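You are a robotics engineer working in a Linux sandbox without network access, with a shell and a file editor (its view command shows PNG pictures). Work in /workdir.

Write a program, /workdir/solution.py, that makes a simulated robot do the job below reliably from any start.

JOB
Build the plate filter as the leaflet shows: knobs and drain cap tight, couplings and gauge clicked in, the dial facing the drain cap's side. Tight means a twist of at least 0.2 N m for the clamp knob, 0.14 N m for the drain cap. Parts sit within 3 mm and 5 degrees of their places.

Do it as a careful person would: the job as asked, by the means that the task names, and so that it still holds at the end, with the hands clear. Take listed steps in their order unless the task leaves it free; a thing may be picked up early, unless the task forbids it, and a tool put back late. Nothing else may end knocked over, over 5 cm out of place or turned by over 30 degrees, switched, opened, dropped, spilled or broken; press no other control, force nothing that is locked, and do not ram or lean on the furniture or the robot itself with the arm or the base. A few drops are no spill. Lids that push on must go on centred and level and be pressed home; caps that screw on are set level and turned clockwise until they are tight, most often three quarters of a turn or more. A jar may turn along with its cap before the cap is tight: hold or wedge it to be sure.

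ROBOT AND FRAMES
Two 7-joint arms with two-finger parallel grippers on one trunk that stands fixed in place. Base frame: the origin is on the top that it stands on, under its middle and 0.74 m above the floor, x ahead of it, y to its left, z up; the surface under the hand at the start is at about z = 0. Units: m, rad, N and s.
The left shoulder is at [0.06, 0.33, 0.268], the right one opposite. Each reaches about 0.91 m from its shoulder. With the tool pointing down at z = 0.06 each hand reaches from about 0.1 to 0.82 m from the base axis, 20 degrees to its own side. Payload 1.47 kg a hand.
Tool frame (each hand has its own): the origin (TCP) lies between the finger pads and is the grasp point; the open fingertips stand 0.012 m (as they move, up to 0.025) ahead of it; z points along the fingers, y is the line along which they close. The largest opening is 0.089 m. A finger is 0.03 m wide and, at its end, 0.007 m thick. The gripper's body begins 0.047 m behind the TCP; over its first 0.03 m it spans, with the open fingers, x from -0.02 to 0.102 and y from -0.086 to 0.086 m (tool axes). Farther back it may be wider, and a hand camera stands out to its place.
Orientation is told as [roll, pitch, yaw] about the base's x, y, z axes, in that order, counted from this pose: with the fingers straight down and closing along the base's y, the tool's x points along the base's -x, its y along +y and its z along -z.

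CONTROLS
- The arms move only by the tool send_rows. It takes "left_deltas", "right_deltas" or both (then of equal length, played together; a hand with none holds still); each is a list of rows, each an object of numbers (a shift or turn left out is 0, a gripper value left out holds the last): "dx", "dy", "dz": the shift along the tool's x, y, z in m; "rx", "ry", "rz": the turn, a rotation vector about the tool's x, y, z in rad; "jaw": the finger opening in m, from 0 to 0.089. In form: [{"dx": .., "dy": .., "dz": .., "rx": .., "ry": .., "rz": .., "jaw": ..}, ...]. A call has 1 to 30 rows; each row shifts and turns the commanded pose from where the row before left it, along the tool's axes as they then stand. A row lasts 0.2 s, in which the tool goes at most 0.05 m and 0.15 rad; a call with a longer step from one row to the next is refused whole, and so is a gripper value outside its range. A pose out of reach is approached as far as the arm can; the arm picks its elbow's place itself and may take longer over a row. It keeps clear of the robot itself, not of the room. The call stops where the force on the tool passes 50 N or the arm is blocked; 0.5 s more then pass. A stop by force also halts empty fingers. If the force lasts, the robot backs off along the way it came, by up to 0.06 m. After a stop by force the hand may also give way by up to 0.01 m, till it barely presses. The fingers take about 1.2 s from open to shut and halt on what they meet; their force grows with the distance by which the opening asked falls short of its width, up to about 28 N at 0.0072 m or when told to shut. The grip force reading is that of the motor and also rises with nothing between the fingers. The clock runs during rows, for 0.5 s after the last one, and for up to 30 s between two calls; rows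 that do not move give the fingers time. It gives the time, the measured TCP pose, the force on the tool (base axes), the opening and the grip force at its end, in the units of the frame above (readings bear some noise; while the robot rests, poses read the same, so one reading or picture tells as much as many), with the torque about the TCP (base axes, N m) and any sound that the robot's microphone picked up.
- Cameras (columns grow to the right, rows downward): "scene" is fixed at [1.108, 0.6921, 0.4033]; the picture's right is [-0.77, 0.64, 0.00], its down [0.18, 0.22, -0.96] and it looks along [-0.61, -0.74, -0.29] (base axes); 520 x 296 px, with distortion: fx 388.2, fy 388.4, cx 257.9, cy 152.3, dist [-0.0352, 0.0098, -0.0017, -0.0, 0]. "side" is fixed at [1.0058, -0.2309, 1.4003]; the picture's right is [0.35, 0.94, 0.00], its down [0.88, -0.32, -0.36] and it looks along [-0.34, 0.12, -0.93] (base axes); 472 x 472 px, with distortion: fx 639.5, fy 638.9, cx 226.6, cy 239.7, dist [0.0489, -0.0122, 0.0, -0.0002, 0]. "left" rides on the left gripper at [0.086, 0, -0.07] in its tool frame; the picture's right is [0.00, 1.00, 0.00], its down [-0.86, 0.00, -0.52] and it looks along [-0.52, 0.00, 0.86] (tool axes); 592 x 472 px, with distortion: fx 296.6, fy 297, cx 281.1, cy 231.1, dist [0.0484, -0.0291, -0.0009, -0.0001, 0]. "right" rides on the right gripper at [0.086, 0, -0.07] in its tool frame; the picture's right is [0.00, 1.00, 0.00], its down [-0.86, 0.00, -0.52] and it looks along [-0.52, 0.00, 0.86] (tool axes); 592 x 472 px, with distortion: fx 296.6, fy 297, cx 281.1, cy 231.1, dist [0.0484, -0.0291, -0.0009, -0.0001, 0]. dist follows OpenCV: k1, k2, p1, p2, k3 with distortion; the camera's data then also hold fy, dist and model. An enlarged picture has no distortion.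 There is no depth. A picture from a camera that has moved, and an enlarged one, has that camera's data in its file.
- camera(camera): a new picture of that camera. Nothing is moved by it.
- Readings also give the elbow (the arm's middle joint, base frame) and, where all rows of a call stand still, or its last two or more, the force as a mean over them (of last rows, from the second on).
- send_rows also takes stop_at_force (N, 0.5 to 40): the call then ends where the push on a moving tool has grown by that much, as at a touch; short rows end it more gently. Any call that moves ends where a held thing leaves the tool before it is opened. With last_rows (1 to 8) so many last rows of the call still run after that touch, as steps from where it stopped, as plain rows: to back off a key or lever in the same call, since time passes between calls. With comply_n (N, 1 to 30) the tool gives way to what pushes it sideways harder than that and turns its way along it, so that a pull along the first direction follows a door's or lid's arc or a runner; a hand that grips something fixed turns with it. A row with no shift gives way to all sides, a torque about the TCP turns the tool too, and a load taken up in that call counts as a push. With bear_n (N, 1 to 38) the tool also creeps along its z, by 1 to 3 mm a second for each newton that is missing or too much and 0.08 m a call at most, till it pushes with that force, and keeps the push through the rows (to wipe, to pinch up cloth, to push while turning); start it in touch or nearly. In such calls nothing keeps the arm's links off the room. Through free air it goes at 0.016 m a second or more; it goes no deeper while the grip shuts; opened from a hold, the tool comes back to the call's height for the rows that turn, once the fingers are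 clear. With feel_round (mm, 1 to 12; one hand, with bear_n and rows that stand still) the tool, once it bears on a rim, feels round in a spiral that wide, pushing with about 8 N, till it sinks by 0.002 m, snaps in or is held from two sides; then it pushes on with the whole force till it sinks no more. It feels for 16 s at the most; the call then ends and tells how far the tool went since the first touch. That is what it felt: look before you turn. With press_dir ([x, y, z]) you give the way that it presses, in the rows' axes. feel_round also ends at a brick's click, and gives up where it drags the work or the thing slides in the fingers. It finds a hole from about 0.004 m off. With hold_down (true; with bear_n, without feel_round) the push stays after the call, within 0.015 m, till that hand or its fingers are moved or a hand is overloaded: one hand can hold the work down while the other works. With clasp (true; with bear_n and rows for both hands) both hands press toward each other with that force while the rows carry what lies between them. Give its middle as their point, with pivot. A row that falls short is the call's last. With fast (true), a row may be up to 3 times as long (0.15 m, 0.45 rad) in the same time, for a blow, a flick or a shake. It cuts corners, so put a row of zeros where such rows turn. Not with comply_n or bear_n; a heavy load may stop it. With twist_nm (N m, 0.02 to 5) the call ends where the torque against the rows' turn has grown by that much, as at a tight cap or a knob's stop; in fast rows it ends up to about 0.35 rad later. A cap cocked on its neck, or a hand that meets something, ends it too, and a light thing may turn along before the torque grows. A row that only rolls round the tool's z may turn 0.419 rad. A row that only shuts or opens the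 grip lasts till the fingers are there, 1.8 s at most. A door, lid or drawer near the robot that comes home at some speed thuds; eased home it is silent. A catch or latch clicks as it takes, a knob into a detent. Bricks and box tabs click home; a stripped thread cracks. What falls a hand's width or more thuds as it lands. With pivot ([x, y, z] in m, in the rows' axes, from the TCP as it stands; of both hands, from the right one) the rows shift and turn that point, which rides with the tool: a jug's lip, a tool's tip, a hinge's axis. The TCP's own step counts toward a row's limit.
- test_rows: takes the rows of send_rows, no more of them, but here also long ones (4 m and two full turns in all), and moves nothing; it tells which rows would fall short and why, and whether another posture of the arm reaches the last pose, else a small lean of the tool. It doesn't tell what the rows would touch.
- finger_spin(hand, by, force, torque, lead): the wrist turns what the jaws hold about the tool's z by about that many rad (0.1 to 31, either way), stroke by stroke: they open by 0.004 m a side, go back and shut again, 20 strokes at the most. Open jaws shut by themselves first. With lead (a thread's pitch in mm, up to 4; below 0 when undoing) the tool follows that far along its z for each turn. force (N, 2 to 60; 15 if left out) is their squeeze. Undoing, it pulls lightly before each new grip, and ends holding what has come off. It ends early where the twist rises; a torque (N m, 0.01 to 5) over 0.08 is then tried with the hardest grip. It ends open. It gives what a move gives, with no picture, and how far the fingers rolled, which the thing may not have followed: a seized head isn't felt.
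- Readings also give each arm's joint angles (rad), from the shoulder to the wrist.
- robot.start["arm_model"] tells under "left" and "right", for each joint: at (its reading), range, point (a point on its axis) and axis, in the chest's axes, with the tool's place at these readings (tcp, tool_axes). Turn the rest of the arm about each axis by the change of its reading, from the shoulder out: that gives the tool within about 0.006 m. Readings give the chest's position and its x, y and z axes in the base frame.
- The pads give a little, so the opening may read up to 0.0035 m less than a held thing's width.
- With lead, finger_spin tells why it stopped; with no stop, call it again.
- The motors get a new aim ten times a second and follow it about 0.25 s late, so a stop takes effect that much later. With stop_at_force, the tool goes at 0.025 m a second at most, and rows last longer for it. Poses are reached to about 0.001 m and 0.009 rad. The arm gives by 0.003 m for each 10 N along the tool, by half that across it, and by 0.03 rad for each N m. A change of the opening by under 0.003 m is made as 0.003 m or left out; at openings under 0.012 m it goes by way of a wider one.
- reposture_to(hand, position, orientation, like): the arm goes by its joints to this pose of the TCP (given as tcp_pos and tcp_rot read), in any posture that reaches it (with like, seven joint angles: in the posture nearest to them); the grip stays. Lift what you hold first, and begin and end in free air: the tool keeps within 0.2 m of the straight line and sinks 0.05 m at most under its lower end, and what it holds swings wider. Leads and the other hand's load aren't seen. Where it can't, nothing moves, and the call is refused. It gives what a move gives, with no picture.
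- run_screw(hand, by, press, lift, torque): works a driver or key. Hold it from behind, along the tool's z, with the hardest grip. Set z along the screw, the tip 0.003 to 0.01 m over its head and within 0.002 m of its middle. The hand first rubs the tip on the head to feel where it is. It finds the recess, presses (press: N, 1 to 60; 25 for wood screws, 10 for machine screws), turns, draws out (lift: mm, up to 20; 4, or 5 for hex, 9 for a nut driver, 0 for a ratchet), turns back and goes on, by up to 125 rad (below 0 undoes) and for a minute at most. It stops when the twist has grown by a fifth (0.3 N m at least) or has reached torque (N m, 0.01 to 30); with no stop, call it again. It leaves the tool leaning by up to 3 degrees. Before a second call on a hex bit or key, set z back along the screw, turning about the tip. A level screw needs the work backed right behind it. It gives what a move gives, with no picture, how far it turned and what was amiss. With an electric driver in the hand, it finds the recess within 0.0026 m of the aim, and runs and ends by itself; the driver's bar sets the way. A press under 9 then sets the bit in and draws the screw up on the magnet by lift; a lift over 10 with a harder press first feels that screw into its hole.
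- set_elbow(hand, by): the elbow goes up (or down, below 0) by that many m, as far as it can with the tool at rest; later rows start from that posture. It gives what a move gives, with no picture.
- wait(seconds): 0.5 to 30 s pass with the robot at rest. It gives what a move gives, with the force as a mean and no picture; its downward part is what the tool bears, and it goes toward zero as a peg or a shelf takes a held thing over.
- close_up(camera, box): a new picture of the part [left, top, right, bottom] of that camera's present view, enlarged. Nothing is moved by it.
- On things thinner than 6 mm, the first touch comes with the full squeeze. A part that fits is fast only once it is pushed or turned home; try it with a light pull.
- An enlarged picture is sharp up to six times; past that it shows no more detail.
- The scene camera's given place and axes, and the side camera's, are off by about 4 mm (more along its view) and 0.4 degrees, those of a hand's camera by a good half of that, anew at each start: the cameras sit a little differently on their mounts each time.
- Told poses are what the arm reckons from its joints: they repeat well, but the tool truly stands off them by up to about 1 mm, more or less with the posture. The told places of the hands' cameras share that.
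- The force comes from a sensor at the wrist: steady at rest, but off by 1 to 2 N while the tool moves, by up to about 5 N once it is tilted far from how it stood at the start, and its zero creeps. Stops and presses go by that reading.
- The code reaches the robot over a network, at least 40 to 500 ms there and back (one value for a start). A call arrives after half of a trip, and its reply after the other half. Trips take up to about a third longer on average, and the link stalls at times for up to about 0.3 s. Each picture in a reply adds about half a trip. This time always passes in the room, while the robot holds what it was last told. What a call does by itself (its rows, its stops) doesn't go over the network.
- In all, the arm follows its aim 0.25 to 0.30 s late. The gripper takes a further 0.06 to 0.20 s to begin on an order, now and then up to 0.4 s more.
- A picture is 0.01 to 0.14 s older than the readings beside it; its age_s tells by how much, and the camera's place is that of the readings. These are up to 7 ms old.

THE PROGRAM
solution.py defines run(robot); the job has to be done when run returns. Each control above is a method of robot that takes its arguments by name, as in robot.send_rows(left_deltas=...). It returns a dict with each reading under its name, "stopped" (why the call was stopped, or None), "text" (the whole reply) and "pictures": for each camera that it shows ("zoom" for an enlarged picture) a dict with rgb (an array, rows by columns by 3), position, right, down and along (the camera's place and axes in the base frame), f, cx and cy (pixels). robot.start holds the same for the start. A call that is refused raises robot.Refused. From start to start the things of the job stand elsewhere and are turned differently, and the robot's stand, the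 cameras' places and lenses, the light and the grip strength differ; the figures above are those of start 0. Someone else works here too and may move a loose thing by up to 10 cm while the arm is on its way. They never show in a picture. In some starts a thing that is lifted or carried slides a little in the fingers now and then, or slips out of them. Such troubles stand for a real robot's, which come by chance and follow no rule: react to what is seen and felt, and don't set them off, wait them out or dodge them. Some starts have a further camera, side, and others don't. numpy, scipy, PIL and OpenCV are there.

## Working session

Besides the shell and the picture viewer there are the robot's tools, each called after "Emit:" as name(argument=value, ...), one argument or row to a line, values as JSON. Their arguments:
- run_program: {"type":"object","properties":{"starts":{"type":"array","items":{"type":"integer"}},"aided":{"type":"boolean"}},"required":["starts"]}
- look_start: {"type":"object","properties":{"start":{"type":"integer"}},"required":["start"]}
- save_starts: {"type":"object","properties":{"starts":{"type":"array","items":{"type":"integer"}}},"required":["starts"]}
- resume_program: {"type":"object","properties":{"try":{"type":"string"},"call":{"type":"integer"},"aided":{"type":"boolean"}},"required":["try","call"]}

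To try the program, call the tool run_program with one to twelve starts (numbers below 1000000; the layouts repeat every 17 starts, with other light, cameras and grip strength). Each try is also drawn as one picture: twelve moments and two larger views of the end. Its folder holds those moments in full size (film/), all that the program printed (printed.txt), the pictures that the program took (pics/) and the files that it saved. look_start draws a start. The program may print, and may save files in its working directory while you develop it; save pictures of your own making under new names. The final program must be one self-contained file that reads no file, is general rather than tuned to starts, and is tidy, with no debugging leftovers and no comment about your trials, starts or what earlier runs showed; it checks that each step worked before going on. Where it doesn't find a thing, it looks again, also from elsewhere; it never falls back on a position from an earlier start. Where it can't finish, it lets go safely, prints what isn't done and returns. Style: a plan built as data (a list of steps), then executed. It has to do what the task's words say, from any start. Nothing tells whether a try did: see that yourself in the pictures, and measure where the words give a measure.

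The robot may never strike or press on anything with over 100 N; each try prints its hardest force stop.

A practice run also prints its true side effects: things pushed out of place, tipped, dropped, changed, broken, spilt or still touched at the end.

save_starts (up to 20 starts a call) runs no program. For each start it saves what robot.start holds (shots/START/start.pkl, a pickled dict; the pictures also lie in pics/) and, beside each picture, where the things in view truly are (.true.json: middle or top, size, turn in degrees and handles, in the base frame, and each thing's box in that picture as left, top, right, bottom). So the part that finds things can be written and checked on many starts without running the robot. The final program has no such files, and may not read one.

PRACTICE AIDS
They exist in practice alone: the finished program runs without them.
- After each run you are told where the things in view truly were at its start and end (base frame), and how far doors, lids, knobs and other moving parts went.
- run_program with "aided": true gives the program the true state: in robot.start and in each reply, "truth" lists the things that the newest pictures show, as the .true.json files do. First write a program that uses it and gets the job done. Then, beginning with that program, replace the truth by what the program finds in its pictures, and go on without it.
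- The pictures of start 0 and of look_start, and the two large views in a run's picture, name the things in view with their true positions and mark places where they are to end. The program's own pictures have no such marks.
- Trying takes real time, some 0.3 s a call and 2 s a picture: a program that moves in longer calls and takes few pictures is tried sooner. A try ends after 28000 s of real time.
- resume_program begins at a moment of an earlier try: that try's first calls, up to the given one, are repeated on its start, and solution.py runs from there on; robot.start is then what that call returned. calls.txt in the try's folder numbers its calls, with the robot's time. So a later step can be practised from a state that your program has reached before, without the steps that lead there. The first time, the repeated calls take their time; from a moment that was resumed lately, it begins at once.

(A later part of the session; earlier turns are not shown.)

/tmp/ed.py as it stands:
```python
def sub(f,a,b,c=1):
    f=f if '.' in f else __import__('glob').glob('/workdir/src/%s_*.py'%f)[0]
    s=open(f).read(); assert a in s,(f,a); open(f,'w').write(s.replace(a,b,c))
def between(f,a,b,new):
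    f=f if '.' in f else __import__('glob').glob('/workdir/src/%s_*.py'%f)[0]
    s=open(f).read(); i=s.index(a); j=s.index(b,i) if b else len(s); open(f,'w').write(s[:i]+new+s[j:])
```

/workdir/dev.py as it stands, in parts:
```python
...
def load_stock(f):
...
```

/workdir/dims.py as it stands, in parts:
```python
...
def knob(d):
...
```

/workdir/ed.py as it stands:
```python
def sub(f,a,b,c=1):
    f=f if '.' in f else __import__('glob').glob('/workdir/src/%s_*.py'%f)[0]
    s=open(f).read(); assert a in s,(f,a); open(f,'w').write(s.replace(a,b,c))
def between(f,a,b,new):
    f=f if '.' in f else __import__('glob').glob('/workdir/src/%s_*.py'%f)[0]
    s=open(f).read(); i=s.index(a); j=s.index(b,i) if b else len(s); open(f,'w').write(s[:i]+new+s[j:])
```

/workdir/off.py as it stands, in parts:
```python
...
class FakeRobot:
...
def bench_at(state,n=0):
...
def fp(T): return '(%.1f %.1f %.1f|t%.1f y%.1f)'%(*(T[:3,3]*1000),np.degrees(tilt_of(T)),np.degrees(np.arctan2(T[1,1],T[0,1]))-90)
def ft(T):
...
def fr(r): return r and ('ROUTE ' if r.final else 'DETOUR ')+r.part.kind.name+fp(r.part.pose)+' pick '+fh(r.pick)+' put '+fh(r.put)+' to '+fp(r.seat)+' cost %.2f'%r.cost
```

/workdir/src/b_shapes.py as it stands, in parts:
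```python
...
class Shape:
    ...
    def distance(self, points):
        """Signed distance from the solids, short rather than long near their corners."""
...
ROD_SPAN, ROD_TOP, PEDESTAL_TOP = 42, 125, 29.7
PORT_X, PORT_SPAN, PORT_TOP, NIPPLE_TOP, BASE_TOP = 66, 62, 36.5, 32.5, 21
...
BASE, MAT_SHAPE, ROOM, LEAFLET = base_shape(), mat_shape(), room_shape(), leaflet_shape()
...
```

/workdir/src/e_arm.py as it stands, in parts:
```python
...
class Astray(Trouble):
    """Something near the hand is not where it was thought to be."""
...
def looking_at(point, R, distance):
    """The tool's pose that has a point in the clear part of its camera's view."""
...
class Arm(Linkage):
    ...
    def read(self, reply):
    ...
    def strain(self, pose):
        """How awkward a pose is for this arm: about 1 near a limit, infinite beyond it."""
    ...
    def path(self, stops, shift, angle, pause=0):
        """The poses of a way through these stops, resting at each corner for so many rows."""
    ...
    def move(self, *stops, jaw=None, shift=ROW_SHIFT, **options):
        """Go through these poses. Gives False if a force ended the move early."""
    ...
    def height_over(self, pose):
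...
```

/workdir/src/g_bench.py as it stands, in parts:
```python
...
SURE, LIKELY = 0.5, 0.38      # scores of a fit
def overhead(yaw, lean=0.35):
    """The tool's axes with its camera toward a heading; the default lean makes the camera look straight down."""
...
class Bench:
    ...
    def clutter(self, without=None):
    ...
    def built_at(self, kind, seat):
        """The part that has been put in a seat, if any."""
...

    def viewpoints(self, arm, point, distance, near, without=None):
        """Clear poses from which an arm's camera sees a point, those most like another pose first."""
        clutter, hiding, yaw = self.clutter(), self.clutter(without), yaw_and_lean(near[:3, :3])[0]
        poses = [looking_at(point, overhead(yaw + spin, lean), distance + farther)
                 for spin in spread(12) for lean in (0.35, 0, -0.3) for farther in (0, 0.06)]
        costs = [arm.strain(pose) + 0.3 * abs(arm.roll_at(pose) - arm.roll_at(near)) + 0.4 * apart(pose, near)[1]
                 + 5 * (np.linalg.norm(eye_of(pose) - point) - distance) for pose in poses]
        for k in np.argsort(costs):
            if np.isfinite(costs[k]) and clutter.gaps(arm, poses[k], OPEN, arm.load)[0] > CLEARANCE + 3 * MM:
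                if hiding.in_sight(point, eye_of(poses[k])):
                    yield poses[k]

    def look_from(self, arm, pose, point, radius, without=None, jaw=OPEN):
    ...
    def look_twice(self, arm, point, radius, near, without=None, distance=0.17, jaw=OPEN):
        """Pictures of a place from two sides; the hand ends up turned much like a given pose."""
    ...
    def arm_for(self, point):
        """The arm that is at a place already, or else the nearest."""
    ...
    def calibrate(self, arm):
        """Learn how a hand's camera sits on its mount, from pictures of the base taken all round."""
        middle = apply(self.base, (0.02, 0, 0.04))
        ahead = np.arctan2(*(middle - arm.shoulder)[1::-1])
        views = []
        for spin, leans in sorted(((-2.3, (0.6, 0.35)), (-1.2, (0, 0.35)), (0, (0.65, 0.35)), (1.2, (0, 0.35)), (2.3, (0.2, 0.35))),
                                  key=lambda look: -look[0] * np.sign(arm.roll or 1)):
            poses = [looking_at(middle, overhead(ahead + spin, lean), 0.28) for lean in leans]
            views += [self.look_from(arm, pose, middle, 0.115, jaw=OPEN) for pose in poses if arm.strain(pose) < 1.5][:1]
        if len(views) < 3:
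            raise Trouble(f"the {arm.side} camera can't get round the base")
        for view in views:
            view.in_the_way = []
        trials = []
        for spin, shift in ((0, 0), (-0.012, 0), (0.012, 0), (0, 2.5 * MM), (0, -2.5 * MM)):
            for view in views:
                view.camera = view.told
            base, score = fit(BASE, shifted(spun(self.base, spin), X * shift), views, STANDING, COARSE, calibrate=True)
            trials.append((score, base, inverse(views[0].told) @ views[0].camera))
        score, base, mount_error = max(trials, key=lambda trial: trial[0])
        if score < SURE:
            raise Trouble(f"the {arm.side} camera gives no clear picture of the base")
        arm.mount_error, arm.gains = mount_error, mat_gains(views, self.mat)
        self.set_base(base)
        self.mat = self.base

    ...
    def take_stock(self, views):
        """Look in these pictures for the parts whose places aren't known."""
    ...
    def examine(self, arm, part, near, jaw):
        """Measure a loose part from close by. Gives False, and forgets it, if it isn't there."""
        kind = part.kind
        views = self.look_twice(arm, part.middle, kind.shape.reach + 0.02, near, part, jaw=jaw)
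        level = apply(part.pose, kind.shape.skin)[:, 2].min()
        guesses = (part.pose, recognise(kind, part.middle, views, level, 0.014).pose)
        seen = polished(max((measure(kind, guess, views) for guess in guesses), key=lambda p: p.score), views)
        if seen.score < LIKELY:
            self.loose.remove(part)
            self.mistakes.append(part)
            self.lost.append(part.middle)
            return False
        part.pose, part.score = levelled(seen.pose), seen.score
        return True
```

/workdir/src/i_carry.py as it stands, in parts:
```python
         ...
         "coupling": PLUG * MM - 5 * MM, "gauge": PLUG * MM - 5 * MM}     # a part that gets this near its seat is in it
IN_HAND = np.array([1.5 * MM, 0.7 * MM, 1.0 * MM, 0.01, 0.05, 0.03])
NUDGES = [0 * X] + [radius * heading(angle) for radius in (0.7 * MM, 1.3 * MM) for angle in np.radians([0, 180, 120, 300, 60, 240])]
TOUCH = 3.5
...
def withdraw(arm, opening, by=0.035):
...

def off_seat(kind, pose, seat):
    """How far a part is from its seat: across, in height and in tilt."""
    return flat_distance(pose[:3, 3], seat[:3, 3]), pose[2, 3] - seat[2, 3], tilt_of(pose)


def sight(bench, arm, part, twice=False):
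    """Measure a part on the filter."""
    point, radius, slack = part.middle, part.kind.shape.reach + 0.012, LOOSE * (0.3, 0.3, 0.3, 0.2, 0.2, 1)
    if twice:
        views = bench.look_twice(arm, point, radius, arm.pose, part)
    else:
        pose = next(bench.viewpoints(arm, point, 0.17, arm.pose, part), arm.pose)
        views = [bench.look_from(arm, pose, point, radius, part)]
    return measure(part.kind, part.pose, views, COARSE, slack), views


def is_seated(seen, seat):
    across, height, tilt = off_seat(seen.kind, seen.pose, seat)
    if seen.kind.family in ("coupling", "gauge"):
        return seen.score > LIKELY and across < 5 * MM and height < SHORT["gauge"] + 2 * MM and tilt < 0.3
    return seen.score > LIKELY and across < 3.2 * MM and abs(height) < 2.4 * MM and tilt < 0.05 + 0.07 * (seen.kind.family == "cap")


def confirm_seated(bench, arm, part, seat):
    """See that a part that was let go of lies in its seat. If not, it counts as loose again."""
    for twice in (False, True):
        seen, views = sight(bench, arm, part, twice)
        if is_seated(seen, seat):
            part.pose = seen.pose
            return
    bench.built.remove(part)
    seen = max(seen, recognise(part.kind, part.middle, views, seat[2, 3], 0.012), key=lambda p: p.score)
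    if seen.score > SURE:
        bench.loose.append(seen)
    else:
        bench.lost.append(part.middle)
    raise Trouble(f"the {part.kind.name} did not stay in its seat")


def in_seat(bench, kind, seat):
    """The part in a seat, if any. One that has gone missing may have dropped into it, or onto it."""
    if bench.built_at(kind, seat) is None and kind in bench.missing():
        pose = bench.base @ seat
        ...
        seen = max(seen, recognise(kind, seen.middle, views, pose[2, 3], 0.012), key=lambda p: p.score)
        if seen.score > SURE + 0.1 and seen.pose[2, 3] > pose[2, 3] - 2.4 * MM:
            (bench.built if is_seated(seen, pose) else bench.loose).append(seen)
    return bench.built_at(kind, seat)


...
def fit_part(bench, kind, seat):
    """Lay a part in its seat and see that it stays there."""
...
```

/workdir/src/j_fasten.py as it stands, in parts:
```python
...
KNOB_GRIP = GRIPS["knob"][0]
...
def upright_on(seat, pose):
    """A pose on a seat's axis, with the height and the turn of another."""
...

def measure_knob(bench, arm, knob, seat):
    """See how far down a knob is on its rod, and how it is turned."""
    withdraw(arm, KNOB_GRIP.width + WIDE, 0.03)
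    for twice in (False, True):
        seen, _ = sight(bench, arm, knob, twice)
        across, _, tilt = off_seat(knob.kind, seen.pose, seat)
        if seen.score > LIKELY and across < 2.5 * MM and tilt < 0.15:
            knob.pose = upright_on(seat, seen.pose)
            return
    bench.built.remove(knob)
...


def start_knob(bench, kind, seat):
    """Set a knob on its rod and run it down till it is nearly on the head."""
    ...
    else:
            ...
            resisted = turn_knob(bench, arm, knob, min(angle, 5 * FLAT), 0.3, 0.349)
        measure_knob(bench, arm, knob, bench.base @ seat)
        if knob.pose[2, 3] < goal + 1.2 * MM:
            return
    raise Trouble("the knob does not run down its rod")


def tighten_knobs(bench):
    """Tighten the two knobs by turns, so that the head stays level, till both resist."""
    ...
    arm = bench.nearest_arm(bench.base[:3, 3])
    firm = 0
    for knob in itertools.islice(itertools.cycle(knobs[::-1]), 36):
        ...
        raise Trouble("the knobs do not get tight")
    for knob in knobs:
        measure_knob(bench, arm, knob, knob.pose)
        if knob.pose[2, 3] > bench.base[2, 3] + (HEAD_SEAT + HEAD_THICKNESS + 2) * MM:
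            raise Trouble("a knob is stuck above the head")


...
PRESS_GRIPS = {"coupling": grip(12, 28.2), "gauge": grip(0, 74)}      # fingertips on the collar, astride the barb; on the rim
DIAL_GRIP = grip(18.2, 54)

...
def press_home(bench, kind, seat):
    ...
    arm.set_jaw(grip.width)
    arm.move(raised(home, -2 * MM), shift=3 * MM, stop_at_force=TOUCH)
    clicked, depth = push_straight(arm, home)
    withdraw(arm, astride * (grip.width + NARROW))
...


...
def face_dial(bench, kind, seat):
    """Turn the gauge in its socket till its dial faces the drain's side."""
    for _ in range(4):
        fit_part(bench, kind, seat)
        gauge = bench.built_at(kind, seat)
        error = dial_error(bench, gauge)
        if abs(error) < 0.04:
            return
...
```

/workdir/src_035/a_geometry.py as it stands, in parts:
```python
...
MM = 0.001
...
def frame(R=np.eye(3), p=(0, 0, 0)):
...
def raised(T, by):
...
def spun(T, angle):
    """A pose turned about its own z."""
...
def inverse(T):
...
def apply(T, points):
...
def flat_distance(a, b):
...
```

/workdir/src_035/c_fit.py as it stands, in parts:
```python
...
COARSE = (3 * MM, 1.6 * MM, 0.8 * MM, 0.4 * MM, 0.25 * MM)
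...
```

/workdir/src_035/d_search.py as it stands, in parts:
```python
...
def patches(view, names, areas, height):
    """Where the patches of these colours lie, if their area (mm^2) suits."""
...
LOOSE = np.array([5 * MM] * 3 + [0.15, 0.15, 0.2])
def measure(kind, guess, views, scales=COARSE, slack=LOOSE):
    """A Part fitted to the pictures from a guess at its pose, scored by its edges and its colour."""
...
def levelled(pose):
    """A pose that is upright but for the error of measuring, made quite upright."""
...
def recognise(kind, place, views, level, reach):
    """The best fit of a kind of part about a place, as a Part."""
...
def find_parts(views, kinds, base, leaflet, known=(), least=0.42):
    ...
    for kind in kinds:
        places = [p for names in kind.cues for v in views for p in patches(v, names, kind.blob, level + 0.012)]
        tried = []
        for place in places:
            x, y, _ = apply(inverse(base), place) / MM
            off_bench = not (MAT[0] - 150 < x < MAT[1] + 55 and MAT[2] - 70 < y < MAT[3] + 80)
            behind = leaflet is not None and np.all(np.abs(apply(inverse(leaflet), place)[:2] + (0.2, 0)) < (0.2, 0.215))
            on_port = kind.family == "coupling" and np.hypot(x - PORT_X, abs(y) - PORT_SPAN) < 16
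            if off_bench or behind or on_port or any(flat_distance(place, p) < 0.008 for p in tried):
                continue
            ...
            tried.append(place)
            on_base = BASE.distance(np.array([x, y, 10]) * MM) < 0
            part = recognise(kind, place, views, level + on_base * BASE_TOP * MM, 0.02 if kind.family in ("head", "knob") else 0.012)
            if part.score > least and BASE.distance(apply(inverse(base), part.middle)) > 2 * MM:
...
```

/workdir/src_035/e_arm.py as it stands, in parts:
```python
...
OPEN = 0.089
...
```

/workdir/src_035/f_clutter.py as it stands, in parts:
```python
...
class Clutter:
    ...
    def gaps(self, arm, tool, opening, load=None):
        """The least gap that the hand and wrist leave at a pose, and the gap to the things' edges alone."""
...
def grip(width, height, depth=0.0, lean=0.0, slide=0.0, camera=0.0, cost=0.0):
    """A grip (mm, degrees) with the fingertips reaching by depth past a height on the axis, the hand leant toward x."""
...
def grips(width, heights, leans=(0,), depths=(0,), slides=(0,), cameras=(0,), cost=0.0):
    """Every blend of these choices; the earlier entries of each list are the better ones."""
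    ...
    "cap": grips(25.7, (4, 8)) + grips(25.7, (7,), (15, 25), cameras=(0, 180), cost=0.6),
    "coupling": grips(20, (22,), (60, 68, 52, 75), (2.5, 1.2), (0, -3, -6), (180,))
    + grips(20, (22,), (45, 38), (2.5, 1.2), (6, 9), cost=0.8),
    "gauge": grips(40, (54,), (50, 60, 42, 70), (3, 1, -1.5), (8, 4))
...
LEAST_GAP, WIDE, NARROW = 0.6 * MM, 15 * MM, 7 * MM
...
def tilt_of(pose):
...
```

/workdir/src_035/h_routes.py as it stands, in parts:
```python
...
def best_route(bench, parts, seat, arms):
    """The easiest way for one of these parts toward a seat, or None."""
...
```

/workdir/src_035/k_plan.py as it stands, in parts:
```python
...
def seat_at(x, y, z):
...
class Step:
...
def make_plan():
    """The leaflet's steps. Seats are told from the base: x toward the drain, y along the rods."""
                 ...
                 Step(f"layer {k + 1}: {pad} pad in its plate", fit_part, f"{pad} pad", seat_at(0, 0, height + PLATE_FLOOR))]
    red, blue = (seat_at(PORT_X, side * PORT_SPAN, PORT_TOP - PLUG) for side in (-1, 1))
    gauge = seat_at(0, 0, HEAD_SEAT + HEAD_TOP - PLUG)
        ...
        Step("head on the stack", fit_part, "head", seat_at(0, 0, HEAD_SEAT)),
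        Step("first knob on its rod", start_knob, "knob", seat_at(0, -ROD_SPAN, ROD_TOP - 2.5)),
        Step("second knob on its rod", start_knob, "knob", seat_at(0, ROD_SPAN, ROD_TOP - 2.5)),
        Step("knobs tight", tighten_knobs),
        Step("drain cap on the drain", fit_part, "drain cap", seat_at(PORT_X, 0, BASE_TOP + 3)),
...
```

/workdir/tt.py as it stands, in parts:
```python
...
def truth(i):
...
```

View /tmp/m.png

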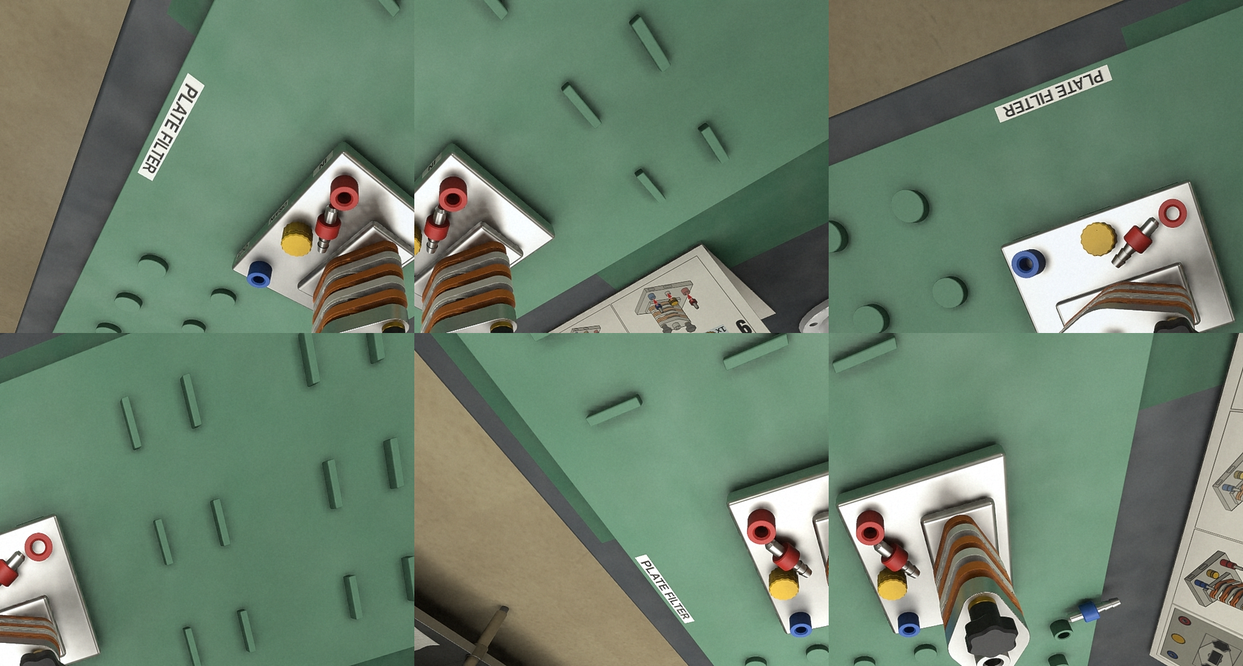

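```bash
cd /workdir && f(){ sed -E "s/ q3 \S+ e\S+//; s/\['stopped in row ([0-9]+)[^:]*: /STOP \1 /" | cut -c1-210; }; for n in 6 10; do echo "== $n"; grep -B9 -A7 "fingers missed" runs/034_start$n/dbg.txt | f; done; for n in 1 2; do echo "== $n";  awk '/=== STEP 18/{p=1} /=== STEP 19/{p=0} p' runs/034_start$n/dbg.txt | f; done
```

```text
== 6
 247   302  453 sight feed plate 0.77 (501.2 -79.5 67.1|t0.6 y-0.0) d [0.5 0.8 0.7] nv 1
 247   302  453 === STEP 6 layer 3: fine pad in its plate
 247   302  453 ROUTE fine pad (564.5 150.3 17.7|t2.5 y1.0) pick l(563.6 149.6 42.6|y-0.874 l0.026,-0.036) c0.09 r0.3 o61 put l(500.3 -79.3 101.3|y-1.836 l-0.000,-0.000) c0.73 r1.0 o53 g0.00 cpu0.2
 256   313  462 examine fine pad 0.83 (563.9 148.9 17.5|t0.1 y1.8) d [-0.5 -1.3 -0.2] nv 2
 256   313  462 examine fine pad 0.83 (563.9 148.9 17.5|t0.1 y-0.1) d [ 0.   0.  -0.1] nv 2
 256   313  462 polished fine pad 0.83 (563.9 148.9 17.5|t0.1 y1.8) cpu0.1
 256   313  462 ROUTE fine pad (563.9 148.9 17.5|t0.0 y1.8) pick l(563.9 148.9 42.5|y-0.000 l-0.000,-0.000) c0.09 r-0.2 o61 put l(500.3 -79.3 101.3|y-1.836 l-0.000,-0.000) c0.73 r1.0 o53 g0.00 cpu0.1
 259   319  466 send9 {'stop_at_force': 4.5} l(563.5 149.5 42.7|y-0.002 l0.003,0.003) r-0.10 F[-0.3  0.1 -0.3] T0.0 w60.8 
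 260   320  468 send1  l(562.8 149.3 41.9|y-0.004 l0.004,0.002) r-0.10 F[-0.2  0.2 -0.4] T0.01 w41.5 STOP 1 the held thing left the tool']
 260   320  468 TROUBLE Trouble('the fingers missed the fine pad')
 262   322  470 ROUTE fine pad (563.9 148.9 17.5|t0.0 y1.8) pick l(563.9 148.9 42.5|y0.262 l-0.000,-0.000) c0.09 r-0.4 o61 put l(500.3 -79.3 101.3|y-1.836 l-0.000,-0.000) c0.73 r1.0 o53 g0.00 cpu0.2
 268   328  475 examine fine pad 0.72 (564.9 152.4 16.1|t0.6 y1.4) d [ 1.   3.4 -1.4] nv 2
 268   328  475 examine fine pad 0.62 (564.9 152.4 16.1|t0.7 y0.5) d [ 0.  0. -0.] nv 2
 268   328  475 polished fine pad 0.72 (564.9 152.4 16.1|t0.6 y1.4) cpu0.1
 268   328  476 ROUTE fine pad (564.9 152.4 16.1|t0.0 y1.4) pick l(564.9 152.4 41.1|y0.262 l0.000,0.000) c0.09 r-0.4 o61 put l(500.3 -79.3 101.3|y-1.836 l-0.000,-0.000) c0.73 r1.0 o53 g0.00 cpu0.1
 271   333  479 send9 {'stop_at_force': 4.5} l(565.2 152.3 40.9|y0.261 l0.003,-0.001) r-0.36 F[-0.4  0.1  0. ] T0.0 w60.5 
 272   334  481 send1  l(565.3 152.3 41.1|y0.261 l0.003,-0.001) r-0.36 F[-0.2  0.2  0.3] T0.0 w45.3 
== 10
 115   176  276 sight feed plate 0.74 (499.2 -80.4 39.7|t0.6 y0.0) d [-0.3 -0.5  0.4] nv 1
 115   176  276 === STEP 2 layer 1: coarse pad in its plate
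 115   176  277 ROUTE coarse pad (565.6 70.9 13.5|t2.0 y-0.3) pick r(565.7 70.0 39.7|y-0.223 l0.035,0.002) c0.12 r0.9 o61 put r(499.9 -80.5 74.5|y-1.571 l-0.000,-0.000) c0.70 r2.1 o53 g1.50 cpu0.3
 121   185  284 examine coarse pad 0.70 (564.9 69.4 16.8|t1.2 y0.7) d [-0.7 -1.4  3.3] nv 2
 121   185  284 examine coarse pad 0.72 (565.0 69.4 17.0|t1.2 y4.5) d [ 0.  -0.1 -0. ] nv 2
 121   185  284 polished coarse pad 0.72 (565.0 69.4 17.0|t1.2 y4.5) cpu0.1
 121   185  284 ROUTE coarse pad (565.0 69.4 17.0|t0.0 y4.5) pick r(565.0 69.4 43.2|y-1.309 l0.000,0.000) c0.13 r1.9 o61 put r(499.9 -80.5 74.5|y-1.571 l-0.000,-0.000) c0.70 r2.0 o53 g1.50 cpu0.1
 124   192  288 send9 {'stop_at_force': 4.5} r(564.8 69.3 42.5|y-1.315 l0.003,0.002) r1.75 F[ 0.  -0.4 -0.9] T0.0 w60.9 
 125   193  290 send1  r(565.2 69.1 41.5|y-1.315 l-0.004,0.008) r1.75 F[ 0.5 -0.2 -1.4] T0.01 w42.3 STOP 1 the held thing left the tool']
 125   193  290 TROUBLE Trouble('the fingers missed the coarse pad')
 127   196  294 ROUTE coarse pad (565.0 69.4 17.0|t0.0 y4.5) pick l(565.0 69.4 43.2|y-1.309 l0.000,0.000) c0.10 r0.7 o61 put l(499.9 -80.5 74.5|y-1.571 l-0.000,-0.000) c0.72 r0.7 o53 g1.50 cpu0.3
 141   218  309 examine coarse pad 0.70 (561.5 69.4 15.7|t0.7 y5.4) d [-3.5 -0.  -1.2] nv 2
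 141   218  309 examine coarse pad 0.70 (561.5 69.4 15.7|t0.7 y-0.8) d [-0.1 -0.   0.2] nv 2
 141   218  309 polished coarse pad 0.70 (561.5 69.4 15.7|t0.7 y5.4) cpu0.1
 141   218  309 ROUTE coarse pad (561.5 69.4 15.7|t0.0 y5.4) pick l(561.5 69.4 41.9|y-0.000 l-0.000,-0.000) c0.10 r-0.5 o61 put l(499.9 -80.5 74.5|y-1.571 l-0.000,-0.000) c0.72 r0.7 o53 g1.50 cpu0.1
 147   229  318 send9 {'stop_at_force': 4.5} l(562.2 69.6 42.0|y0.008 l-0.005,0.004) r-0.47 F[-0.2 -0.1  0.4] T0.01 w60.9 
 148   230  319 send1  l(561.7 69.1 42.4|y0.006 l-0.003,0.005) r-0.47 F[0.1 0.  0.2] T0.0 w46.1 
== 1
 889  1620 2063 === STEP 18 red coupling clicked in
 893  1628 2069 check_base 0.70 (500.3 -29.2 8.2|t0.0 y0.0) d [ 0.5 -0.2  0.2] rot [ 0.  -0.   0.1]
 898  1636 2075 send6 {'stop_at_force': 4.5} r(566.2 -91.5 92.1|y-0.794 l0.004,-0.001) r0.98 F[ 0.9 -0.2  0.4] T0.0 w26.9 
 900  1639 2081 send4 {'stop_at_force': 3.5} r(565.7 -91.4 89.2|y-0.794 l0.001,-0.001) r0.98 F[ 0.3 -0.4  1.2] T-0.01 w12.0 STOP 3 FORCE']
 901  1640 2083  send1  r(565.9 -91.2 88.8|y-0.794 l0.004,-0.001) r0.98 F[-1.6 -0.8  5.5] T-0.01 w12.5 
 902  1642 2086  send1  r(567.0 -91.4 89.2|y-0.795 l-0.004,-0.008) r0.98 F[-2.3 -1.2 10.3] T0.0 w12.5 
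 903  1643 2089  send1  r(567.1 -91.9 88.9|y-0.795 l0.000,0.003) r0.98 F[-2.  -1.7 13. ] T-0.01 w12.5 
 904  1644 2092  send1  r(566.6 -91.9 87.9|y-0.796 l0.001,-0.001) r0.98 F[-2.4 -2.6 17.3] T0.0 w12.5 
 905  1645 2096  send1  r(566.2 -91.7 87.5|y-0.797 l0.002,-0.005) r0.98 F[-2.3 -3.2 21.3] T-0.01 w12.5 
 906  1646 2098  send1  r(565.7 -92.0 87.1|y-0.796 l0.004,-0.010) r0.98 F[-1.  -2.1 23.8] T0.0 w12.5 
 907  1648 2101  send1  r(566.0 -91.6 86.6|y-0.795 l0.001,0.001) r0.98 F[-0.2 -1.5 26.8] T0.03 w12.5 
 908  1649 2104  send1  r(565.5 -91.8 86.3|y-0.796 l0.003,-0.004) r0.98 F[ 0.6 -1.6 29.9] T-0.01 w12.5 
 909  1650 2107  send1  r(564.9 -92.0 83.2|y-0.796 l0.001,-0.006) r0.98 F[ 0.4 -0.1  1.5] T0.0 w12.0 ['heard: snap', 'stops so far: 1, the hardest at 50 N', 'stopped in row 1 (right hand): the force on the tool
 910  1651 2109 PUSH (True, np.float64(-0.00048791074954233904))
== 2
 843  1236 1745 === STEP 18 red coupling clicked in
 848  1246 1753 REPOSTURE trouble_with q3 -0.09 
 850  1247 1754 check_base 0.76 (450.8 19.3 8.1|t0.0 y0.0) d [ 0.4 -0.3  0.1] rot [ 0. -0.  0.]
 852  1251 1757 send6 {'stop_at_force': 4.5} r(517.4 -42.8 93.0|y-0.596 l-0.001,-0.002) r1.13 F[ 0.4  0.1 -0.1] T0.0 w27.3 
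 854  1254 1762 send4 {'stop_at_force': 3.5} r(517.2 -42.5 88.9|y-0.596 l-0.001,-0.002) r1.13 F[0.1 0.2 0.7] T0.0 w12.0 STOP 3 FORCE']
 855  1255 1764  send1  r(517.6 -42.4 88.7|y-0.596 l0.001,-0.003) r1.13 F[-0.8 -0.8  5.1] T0.0 w12.4 
 856  1256 1767  send1  r(518.5 -42.4 88.6|y-0.589 l0.001,0.002) r1.12 F[-2.1 -2.   9.9] T0.01 w12.4 
 857  1257 1769  send1  r(518.4 -42.7 88.4|y-0.598 l0.002,-0.004) r1.13 F[-1.3 -2.4 13.9] T0.01 w12.8 
 858  1258 1771  send1  r(518.5 -42.8 88.0|y-0.590 l0.004,-0.000) r1.12 F[-0.8 -2.3 16.5] T0.01 w12.8 
 859  1258 1774  send1  r(517.6 -42.9 87.6|y-0.590 l0.004,-0.006) r1.12 F[-0.7 -1.8 19.6] T0.01 w12.8 
 860  1259 1776  send1  r(518.0 -42.9 87.0|y-0.601 l-0.001,-0.001) r1.13 F[-0.5 -0.9 23.2] T0.01 w12.8 
 861  1260 1778  send1  r(517.8 -42.9 86.7|y-0.592 l0.002,-0.004) r1.13 F[-0.4 -1.3 26.2] T0.0 w12.8 
 862  1261 1780  send1  r(517.6 -43.1 86.0|y-0.592 l0.005,-0.009) r1.13 F[ 0.9 -0.5 28.8] T0.0 w12.8 
 863  1262 1782  send1  r(516.8 -43.1 83.4|y-0.594 l0.002,-0.002) r1.13 F[-0.1 -0.1  1.1] T0.0 w12.0 ['heard: snap', 'stops so far: 1, the hardest at 50 N', 'stopped in row 1 (right hand): the force on the tool
 864  1263 1784 PUSH (True, np.float64(-0.0002879107495423333))
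```

```bash
cd /workdir && f(){ sed -E "s/ q3 \S+ e\S+//; s/\['stopped in row ([0-9]+)[^:]*: /STOP \1 /" | cut -c1-200; }; for n in 3 5 6 10 13; do echo "== $n"; grep -B3 "TROUBLE Slipped" runs/034_start$n/dbg.txt | f; done
```

```text
== 3
 339   481  627 ROUTE fine pad (646.3 249.8 15.5|t0.0 y2.2) pick l(646.3 249.8 40.5|y0.000 l-0.000,-0.000) c0.10 r-0.1 o61 put l(498.7 19.9 115.3|y-1.307 l-0.000,-0.000) c0.40 r0.6 o53 g0.00 cpu0.1
 342   488  632 send9 {'stop_at_force': 4.5} l(646.0 249.4 39.6|y-0.000 l-0.002,0.003) r0.02 F[ 0.2 -0.2  0.4] T0.01 w60.8 
 343   490  636 send1  l(646.4 249.2 40.3|y-0.000 l-0.002,0.001) r0.02 F[-1.   0.9  2.9] T0.0 w45.9 
 346   494  641 TROUBLE Slipped('the fine pad slipped out of the fingers')
== 5
 250   311  452 ROUTE fine pad (565.0 149.5 16.9|t0.0 y-2.4) pick l(565.0 149.5 41.9|y-1.309 l-0.000,-0.000) c0.09 r0.9 o61 put l(500.0 -79.8 101.3|y-1.831 l-0.000,-0.000) c0.57 r1.0 o53 g0.00 cpu0.1
 255   318  456 send9 {'stop_at_force': 4.5} l(564.6 150.0 42.4|y-1.309 l-0.004,0.008) r0.91 F[ 0.3 -0.2  0.3] T-0.02 w60.5 
 256   319  458 send1  l(564.2 149.6 42.3|y-1.309 l0.006,0.006) r0.90 F[ 0.  -0.1  0.1] T-0.02 w45.6 
 259   322  461 TROUBLE Slipped('the fine pad slipped out of the fingers')
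== 6
 268   328  476 ROUTE fine pad (564.9 152.4 16.1|t0.0 y1.4) pick l(564.9 152.4 41.1|y0.262 l0.000,0.000) c0.09 r-0.4 o61 put l(500.3 -79.3 101.3|y-1.836 l-0.000,-0.000) c0.73 r1.0 o53 g0.00 cpu0.1
 271   333  479 send9 {'stop_at_force': 4.5} l(565.2 152.3 40.9|y0.261 l0.003,-0.001) r-0.36 F[-0.4  0.1  0. ] T0.0 w60.5 
 272   334  481 send1  l(565.3 152.3 41.1|y0.261 l0.003,-0.001) r-0.36 F[-0.2  0.2  0.3] T0.0 w45.3 
 275   339  487 TROUBLE Slipped('the fine pad slipped out of the fingers')
== 10
 237   368  460 ROUTE feed plate (534.3 -415.9 15.3|t0.0 y0.3) pick r(534.3 -415.9 38.3|y1.576 l-0.000,-0.000) c0.08 r-1.8 o71 put r(500.1 -79.3 88.8|y1.569 l-0.000,-0.000) c0.09 r-0.9 o63 g0.00 cpu0.
 239   374  464 send9 {'stop_at_force': 4.5} r(535.1 -416.5 38.7|y1.576 l-0.003,-0.001) r-1.88 F[ 0.3  0.  -0.7] T0.02 w70.8 
 240   376  467 send1  r(535.1 -416.5 39.0|y1.576 l-0.003,-0.003) r-1.88 F[ 0.4 -0.1 -0.6] T0.02 w56.0 
 243   380  473 TROUBLE Slipped('the feed plate slipped out of the fingers')
--
 332   510  619 ROUTE drain plate (634.4 -415.8 15.7|t0.0 y0.3) pick r(634.4 -415.8 38.7|y1.575 l-0.000,-0.000) c0.10 r-1.8 o71 put r(500.1 -80.2 102.8|y1.570 l-0.000,-0.000) c0.09 r-0.9 o63 g0.00 cpu
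 336   518  624 send9 {'stop_at_force': 4.5} r(634.7 -415.3 38.7|y1.575 l-0.002,0.003) r-1.79 F[-0.4 -0.3 -1. ] T0.03 w70.8 
 337   520  628 send1  r(634.8 -415.3 39.1|y1.575 l-0.002,0.002) r-1.79 F[-0.5 -0.4 -0.9] T0.02 w56.0 
 338   522  632 TROUBLE Slipped('the drain plate slipped out of the fingers')
--
 397   610  725 send9 {'stop_at_force': 4.5} l(644.4 150.6 40.5|y-1.313 l-0.001,-0.004) r1.23 F[-0.2 -0.5  0.2] T-0.01 w60.9 
 398   612  728 send1  l(644.4 150.5 40.8|y-1.313 l-0.001,-0.004) r1.23 F[-0.4 -0.5  0.6] T-0.01 w45.5 
 404   624  742 REPOSTURE trouble_with q3 -0.14 
 405   626  744 TROUBLE Slipped('the fine pad slipped out of the fingers')
--
 425   655  773 ROUTE feed plate (434.5 -415.6 15.4|t0.0 y0.2) pick r(434.5 -415.6 38.5|y1.574 l-0.000,-0.000) c1.42 r-1.7 o63 put r(499.7 -80.5 116.8|y1.570 l-0.000,-0.000) c0.09 r-0.9 o63 g0.00 cpu0
 428   662  778 send9 {'stop_at_force': 4.5} r(434.0 -415.7 37.9|y1.578 l0.002,-0.002) r-1.81 F[-0.2 -0.2 -0.9] T0.01 w62.9 
 429   664  782 send1  r(434.0 -415.7 38.1|y1.578 l0.002,-0.002) r-1.81 F[-0.4 -0.2 -0.7] T0.01 w56.0 
 432   668  789 TROUBLE Slipped('the feed plate slipped out of the fingers')
== 13
 928  1368 1924 DETOUR gauge (382.8 263.3 17.8|t90.4 y-0.5) pick l(436.9 262.8 37.7|y-0.497 l0.003,0.008) c0.66 r0.1 o55 put l(411.1 2.3 36.6|y0.559 l-0.000,-0.000) c0.08 r-1.4 o47 g0.90 cpu1.5
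 931  1375 1928 send9 {'stop_at_force': 4.5} l(436.6 263.7 36.9|y-0.494 l0.004,0.003) r0.41 F[-0.1  0.2  0.3] T0.0 w55.3 ['hardest press of base, trunk or arm so far: 54 N', 'stops so far: 1']
 932  1377 1932 send1  l(436.5 263.6 37.0|y-0.496 l0.004,0.003) r0.41 F[-0.1  0.3  0.5] T0.0 w39.5 ['hardest press of base, trunk or arm so far: 54 N', 'stops so far: 1']
 933  1378 1934 TROUBLE Slipped('the gauge slipped out of the fingers')
```

```bash
cd /workdir && python - <<'E'
from tt import truth
import collections
c=collections.Counter()
for n in range(37):
    for t in truth(n):
        if 'pad' in t['name']: c[round(t['centre'][2],4)]+=1
print(c)
E
python - <<'E'
import sys; sys.path.insert(0,'/workdir')
from ed import *
# coupling grips
sub('f','''    "coupling": grips(20, (22,), (60, 68, 52, 75), (2.5, 1.2), (0, -3, -6), (180,))
''','''    "coupling": grips(20, (22,), (60, 52), (2.5, 1.2), (0, -3, -6), (180,))
    + grips(20, (22,), (68, 75), (2.5, 1.2), (4.5, 2.5), (180,), cost=0.15)
''')
# search on the base
between('d','        places = [p for names in kind.cues','        tried = []','''        places = [(p, floor) for floor in (level, level + BASE_TOP * MM) for names in kind.cues for v in views
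                  for p in patches(v, names, kind.blob, floor + 0.012)]
''')
sub('d','        for place in places:\n            x, y, _ = apply(inverse(base), place) / MM\n','        for place, floor in places:\n            x, y, _ = apply(inverse(base), place) / MM\n            in_the_air = floor > level and BASE.distance(np.array([x, y, 10]) * MM) > 0\n')
sub('d','if off_bench or behind or on_port or any(','if in_the_air or off_bench or behind or on_port or any(')
sub('d','''            on_base = BASE.distance(np.array([x, y, 10]) * MM) < 0
            part = recognise(kind, place, views, level + on_base * BASE_TOP * MM, 0.02''','''            part = recognise(kind, place, views, floor, 0.02''')
# viewpoints
sub('g','def viewpoints(self, arm, point, distance, near, without=None):','def viewpoints(self, arm, point, distance, near, without=None, leans=(0.35, 0, -0.3)):')
sub('g','for lean in (0.35, 0, -0.3) for farther','for lean in leans for farther')
# calibration
between('g','        views = []\n        for spin, leans in sorted(((-2.3','        if len(views) < 3:','''        looks = ((-2.3, (0.6, 0.35), 0.09), (-1.2, (0, 0.35), -0.11), (0, (0.65, 0.35), 0), (1.2, (0, 0.35), 0.11), (2.3, (0.2, 0.35), -0.09))
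        views = []
        for spin, leans, aside in looks[::-1] if arm.roll > 0 else looks:
            poses = [looking_at(middle, overhead(ahead + spin, lean), 0.27) @ frame(p=Y * aside) for lean in leans]
            views += [self.look_from(arm, pose, middle, 0.115, jaw=OPEN) for pose in poses[:1] if arm.strain(pose) < 1.5]
''')
E
sed -n '/def calibrate/,/def scan/p' src/g_bench.py; sed -n '/^def mat_shape/,/^$/p' src/b_shapes.py
```

```text
Counter({0.019: 185})
    def calibrate(self, arm):
        """Learn how a hand's camera sits on its mount, from pictures of the base taken all round."""
        middle = apply(self.base, (0.02, 0, 0.04))
        ahead = np.arctan2(*(middle - arm.shoulder)[1::-1])
        looks = ((-2.3, (0.6, 0.35), 0.09), (-1.2, (0, 0.35), -0.11), (0, (0.65, 0.35), 0), (1.2, (0, 0.35), 0.11), (2.3, (0.2, 0.35), -0.09))
        views = []
        for spin, leans, aside in looks[::-1] if arm.roll > 0 else looks:
            poses = [looking_at(middle, overhead(ahead + spin, lean), 0.27) @ frame(p=Y * aside) for lean in leans]
            views += [self.look_from(arm, pose, middle, 0.115, jaw=OPEN) for pose in poses[:1] if arm.strain(pose) < 1.5]
        if len(views) < 3:
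            raise Trouble(f"the {arm.side} camera can't get round the base")
        for view in views:
            view.in_the_way = []
        trials = []
        for spin, shift in ((0, 0), (-0.012, 0), (0.012, 0), (0, 2.5 * MM), (0, -2.5 * MM)):
            for view in views:
                view.camera = view.told
            base, score = fit(BASE, shifted(spun(self.base, spin), X * shift), views, STANDING, COARSE, calibrate=True)
            trials.append((score, base, inverse(views[0].told) @ views[0].camera))
        score, base, mount_error = max(trials, key=lambda trial: trial[0])
        if score < SURE:
            raise Trouble(f"the {arm.side} camera gives no clear picture of the base")
        arm.mount_error, arm.gains = mount_error, mat_gains(views, self.mat)
        self.set_base(base)
        self.mat = self.base

    def scan(self, arm, height=0.36, offset=0.0):
def mat_shape():
    """The mat with its cups, pad pedestals and plate rails, in the base's frame."""
    s = Shape(0).prism(rectangle(*MAT, per_side=150), -MAT_THICKNESS, 0)
    for x, y in ((-90, 150), (-90, 220), (-50, 310)):
        s.cone(10, 0, 10, 16, at(x, y))
    for x, y in ((65, 150), (65, 230), (145, 150), (145, 230), (145, 310)):
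        s.cone(16, 0, 16, 8, at(x, y))
    for x, y, side in itertools.product((-65, 35, 135), (-335, -190), (-24, 24)):
        s.prism(rectangle(x - 26, x + 26, y + side - 2.5, y + side + 2.5, per_side=9), 0, 7)
    return s
```

```bash
cd /workdir && python - <<'E'
import sys; sys.path.insert(0,'/workdir')
from ed import *
between('g','        looks = ((-2.3, (0.6','        if len(views) < 3:','''        looks = ((-2.3, 0.5, -0.1), (-1.2, 0, 0.11), (-0.4, 0.65, -0.11), (0.4, 0.35, 0.11), (1.2, 0, -0.11), (2.3, 0.25, 0.1))
        poses = [looking_at(middle, overhead(ahead + spin, lean), 0.27) @ frame(p=Y * aside) for spin, lean, aside in looks]
        views = [self.look_from(arm, pose, middle, 0.115) for pose in poses[::-1 if arm.roll > 0 else 1] if arm.strain(pose) < 2]
''')
sub('g','from pictures of the base taken all round."""','from pictures taken all round that have the base now left, now right."""')
# pad height
sub('g','''        part.pose, part.score = levelled(seen.pose), seen.score
''','''        part.pose, part.score = levelled(seen.pose), seen.score
        afloat, = self.clutter(part).distance(part.pose[None, :3, 3])
        if kind.family == "pad" and abs(afloat) < 2 * MM:
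            part.pose = raised(part.pose, -afloat)
''')
between('i','def off_seat(','def confirm_seated(','''def sight(bench, arm, part, twice=False):
    """Measure a part on the filter; one that stands up from it is looked at aslant."""
    kind, point, slack = part.kind, part.middle, LOOSE * (0.3, 0.3, 0.3, 0.2, 0.2, 1)
    if twice:
        views = bench.look_twice(arm, point, kind.shape.reach + 0.012, arm.pose, part)
    else:
        leans = (0.35, 0, -0.3) if kind.family in STACKED else (-0.1, -0.3)
        pose = next(bench.viewpoints(arm, point, 0.17, arm.pose, part, leans), arm.pose)
        views = [bench.look_from(arm, pose, point, kind.shape.reach + 0.012, part)]
    spins = (0, -0.35, 0.35) if kind.family in ("knob", "gauge") else (0,)
    return max((measure(kind, spun(part.pose, spin), views, COARSE, slack) for spin in spins), key=lambda p: p.score), views


def is_seated(seen, seat):
    across, below, above, tilt = PLAY.get(seen.kind.family, PLAY["plate"])
    height = (seen.pose[2, 3] - seat[2, 3]) / MM
    return seen.score > LIKELY and flat_distance(seen.pose[:3, 3], seat[:3, 3]) < across * MM and -below < height < above and tilt_of(seen.pose) < tilt


''')
sub('i','IN_HAND = ','''PLAY = {"plate": (3.2, 2.6, 2.4, 0.05), "cap": (3.2, 3.5, 2.4, 0.12), "knob": (4, 12, 3, 0.15),      # across, below, above, tilt
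        "coupling": (5, 3, 11, 0.3), "gauge": (5, 3, 11, 0.3)}
STACKED = ("plate", "pad", "head")
IN_HAND = ''')
sub('i','''            part.pose = seen.pose
            return
''','''            part.pose = raised(seen.pose, (seat[2, 3] - seen.pose[2, 3]) * (part.kind.family in STACKED))
            return
''')
sub('i','''        if seen.score > SURE + 0.1 and seen.pose[2, 3] > pose[2, 3] - 2.4 * MM:
''','''        if seen.score > SURE + 0.05 and (is_seated(seen, pose) or seen.pose[2, 3] > pose[2, 3]):
''')
# knobs
between('j','def measure_knob(','def start_knob(','''def measure_knob(bench, arm, knob, seat):
    """See how far down a knob is on its rod, and how it is turned."""
    withdraw(arm, KNOB_GRIP.width + WIDE, 0.03)
    confirm_seated(bench, arm, knob, bench.base @ seat)
    knob.pose = upright_on(bench.base @ seat, knob.pose)


''')
sub('j','        measure_knob(bench, arm, knob, bench.base @ seat)\n        if knob.pose[2, 3] < goal + 1.2 * MM:\n            return\n','        measure_knob(bench, arm, knob, seat)\n        if knob.pose[2, 3] < goal + 1.2 * MM:\n            return knob\n')
between('j','def tighten_knobs(','    firm = 0','''def tighten_knobs(bench, kind, seats):
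    """Tighten the two knobs by turns, so that the head stays level, till both resist."""
    knobs = [bench.built_at(kind, seat) or start_knob(bench, kind, seat) for seat in seats]
    arm = bench.arm_for(knobs[-1].middle)
''')
sub('j','''    for knob in knobs:
        measure_knob(bench, arm, knob, knob.pose)
''','''    for knob, seat in zip(knobs, seats):
        measure_knob(bench, arm, knob, seat)
''')
sub('k','''Step("first knob on its rod", start_knob, "knob", seat_at(0, -ROD_SPAN, ROD_TOP - 2.5)),''','''Step("first knob on its rod", start_knob, "knob", rods[0]),''')
sub('k','''Step("second knob on its rod", start_knob, "knob", seat_at(0, ROD_SPAN, ROD_TOP - 2.5)),''','''Step("second knob on its rod", start_knob, "knob", rods[1]),''')
sub('k','Step("knobs tight", tighten_knobs),','Step("knobs tight", tighten_knobs, "knob", rods),')
sub('k','    red, blue = ','    rods = np.array([seat_at(0, side * ROD_SPAN, ROD_TOP - 2.5) for side in (-1, 1)])\n    red, blue = ')
# press
sub('j','''    arm.move(raised(home, -2 * MM), shift=3 * MM, stop_at_force=TOUCH)
    clicked,''','''    arm.move(raised(home, -7 * MM), shift=3 * MM, stop_at_force=TOUCH)
    if arm.height_over(home) < -3.5 * MM:
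        bench.built.remove(part)
        raise Astray(f"the {kind.name} is not in its socket")
    clicked,''')
# dial
sub('j','DIAL_GRIP = grip(18.2, 54)','DIAL_GRIP = grip(18.2, 54, camera=90)')
sub('j','''    for _ in range(4):
        fit_part(bench, kind, seat)''','''    for allowed in (0.03, 0.04, 0.05, 0.06):
        fit_part(bench, kind, seat)''')
sub('j','if abs(error) < 0.04:','if abs(error) < allowed:')
E
grep -n "off_seat" src/*.py; cat > /tmp/c.py <<'E'
exec(open('/workdir/off.py').read())
for n in (1,2,3,5,12):
    b=bench_at(f'034_start{n}/step01.pkl',n); b2=Bench(FakeRobot(n))
    for arm in b2.arms:
        arm.pose=arm.parking; arm.roll_bias=0
        middle = apply(b.base, (0.02, 0, 0.04)); ahead = np.arctan2(*(middle - arm.shoulder)[1::-1])
        looks = ((-2.3, 0.5, -0.1), (-1.2, 0, 0.11), (-0.4, 0.65, -0.11), (0.4, 0.35, 0.11), (1.2, 0, -0.11), (2.3, 0.25, 0.1))
        poses = [looking_at(middle, overhead(ahead + spin, lean), 0.27) @ frame(p=Y * aside) for spin, lean, aside in looks]
        print(n,arm.side,['%.1f/%.0f'%(arm.strain(p),1000*b.clutter().gaps(arm,p,OPEN)[0]) for p in poses])
print([ft(p) for p in poses])
V,base,lf=load_stock('runs/034_start11/stock0880.pkl')
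b=bench_at('034_start11/step18.pkl',11); b.built=[p for p in b.built if p.kind.family!='coupling']
b.take_stock(V); print([(p.kind.name,p.score,fp(p.pose)) for p in b.loose])
pl=make_plan(); t=time.time()
print(fr(best_route(b,[p for p in b.loose if p.kind.name=='red coupling'],b.base@pl[17].seat,b.arms)),time.time()-t)
E
python /tmp/c.py
```

```text
1 left ['inf/30', '0.1/30', '0.4/30', '0.1/30', '0.1/30', 'inf/30']
1 right ['inf/30', '0.1/30', '0.2/30', '0.1/30', '0.1/30', 'inf/30']
2 left ['inf/30', '0.1/30', '0.4/30', '0.1/30', '0.1/30', '3.6/30']
2 right ['inf/30', '0.1/30', '0.2/30', '0.1/30', '0.1/30', 'inf/30']
3 left ['inf/30', '0.1/30', '0.4/30', '0.1/30', '0.1/30', 'inf/30']
3 right ['inf/30', '0.1/30', '0.2/30', '0.1/30', '0.1/30', 'inf/30']
5 left ['inf/30', '0.1/30', '0.3/30', '0.1/30', '0.1/30', 'inf/30']
5 right ['inf/30', '0.1/30', '0.2/30', '0.1/30', '0.1/30', 'inf/30']
12 left ['inf/30', '0.1/30', '0.4/30', '0.1/30', '0.1/30', '3.9/30']
12 right ['inf/30', '0.1/30', '0.2/30', '0.2/30', '0.1/30', 'inf/30']
['(616.2 205.3 212.0|y-1.53 l-0.50,-0.02)', '(479.9 15.8 231.5|y-0.43 l-0.00,-0.00)', '(381.0 182.2 197.8|y0.37 l0.24,-0.61)', '(599.2 23.1 222.5|y1.17 l0.32,-0.14)', '(416.3 81.0 231.5|y1.97 l-0.00,-0.00)', '(566.1 215.5 227.3|y3.07 l0.02,0.25)']
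[('gauge', 0.68995945753475, '(468.5 277.6 17.6|t89.5 y-245.1)'), ('blue coupling', 0.4291323634388063, '(399.3 50.8 2.2|t85.1 y-165.7)'), ('red coupling', 0.7221989469340658, '(565.3 -129.3 36.2|t88.4 y-241.5)')]
None 1.9375357627868652
```

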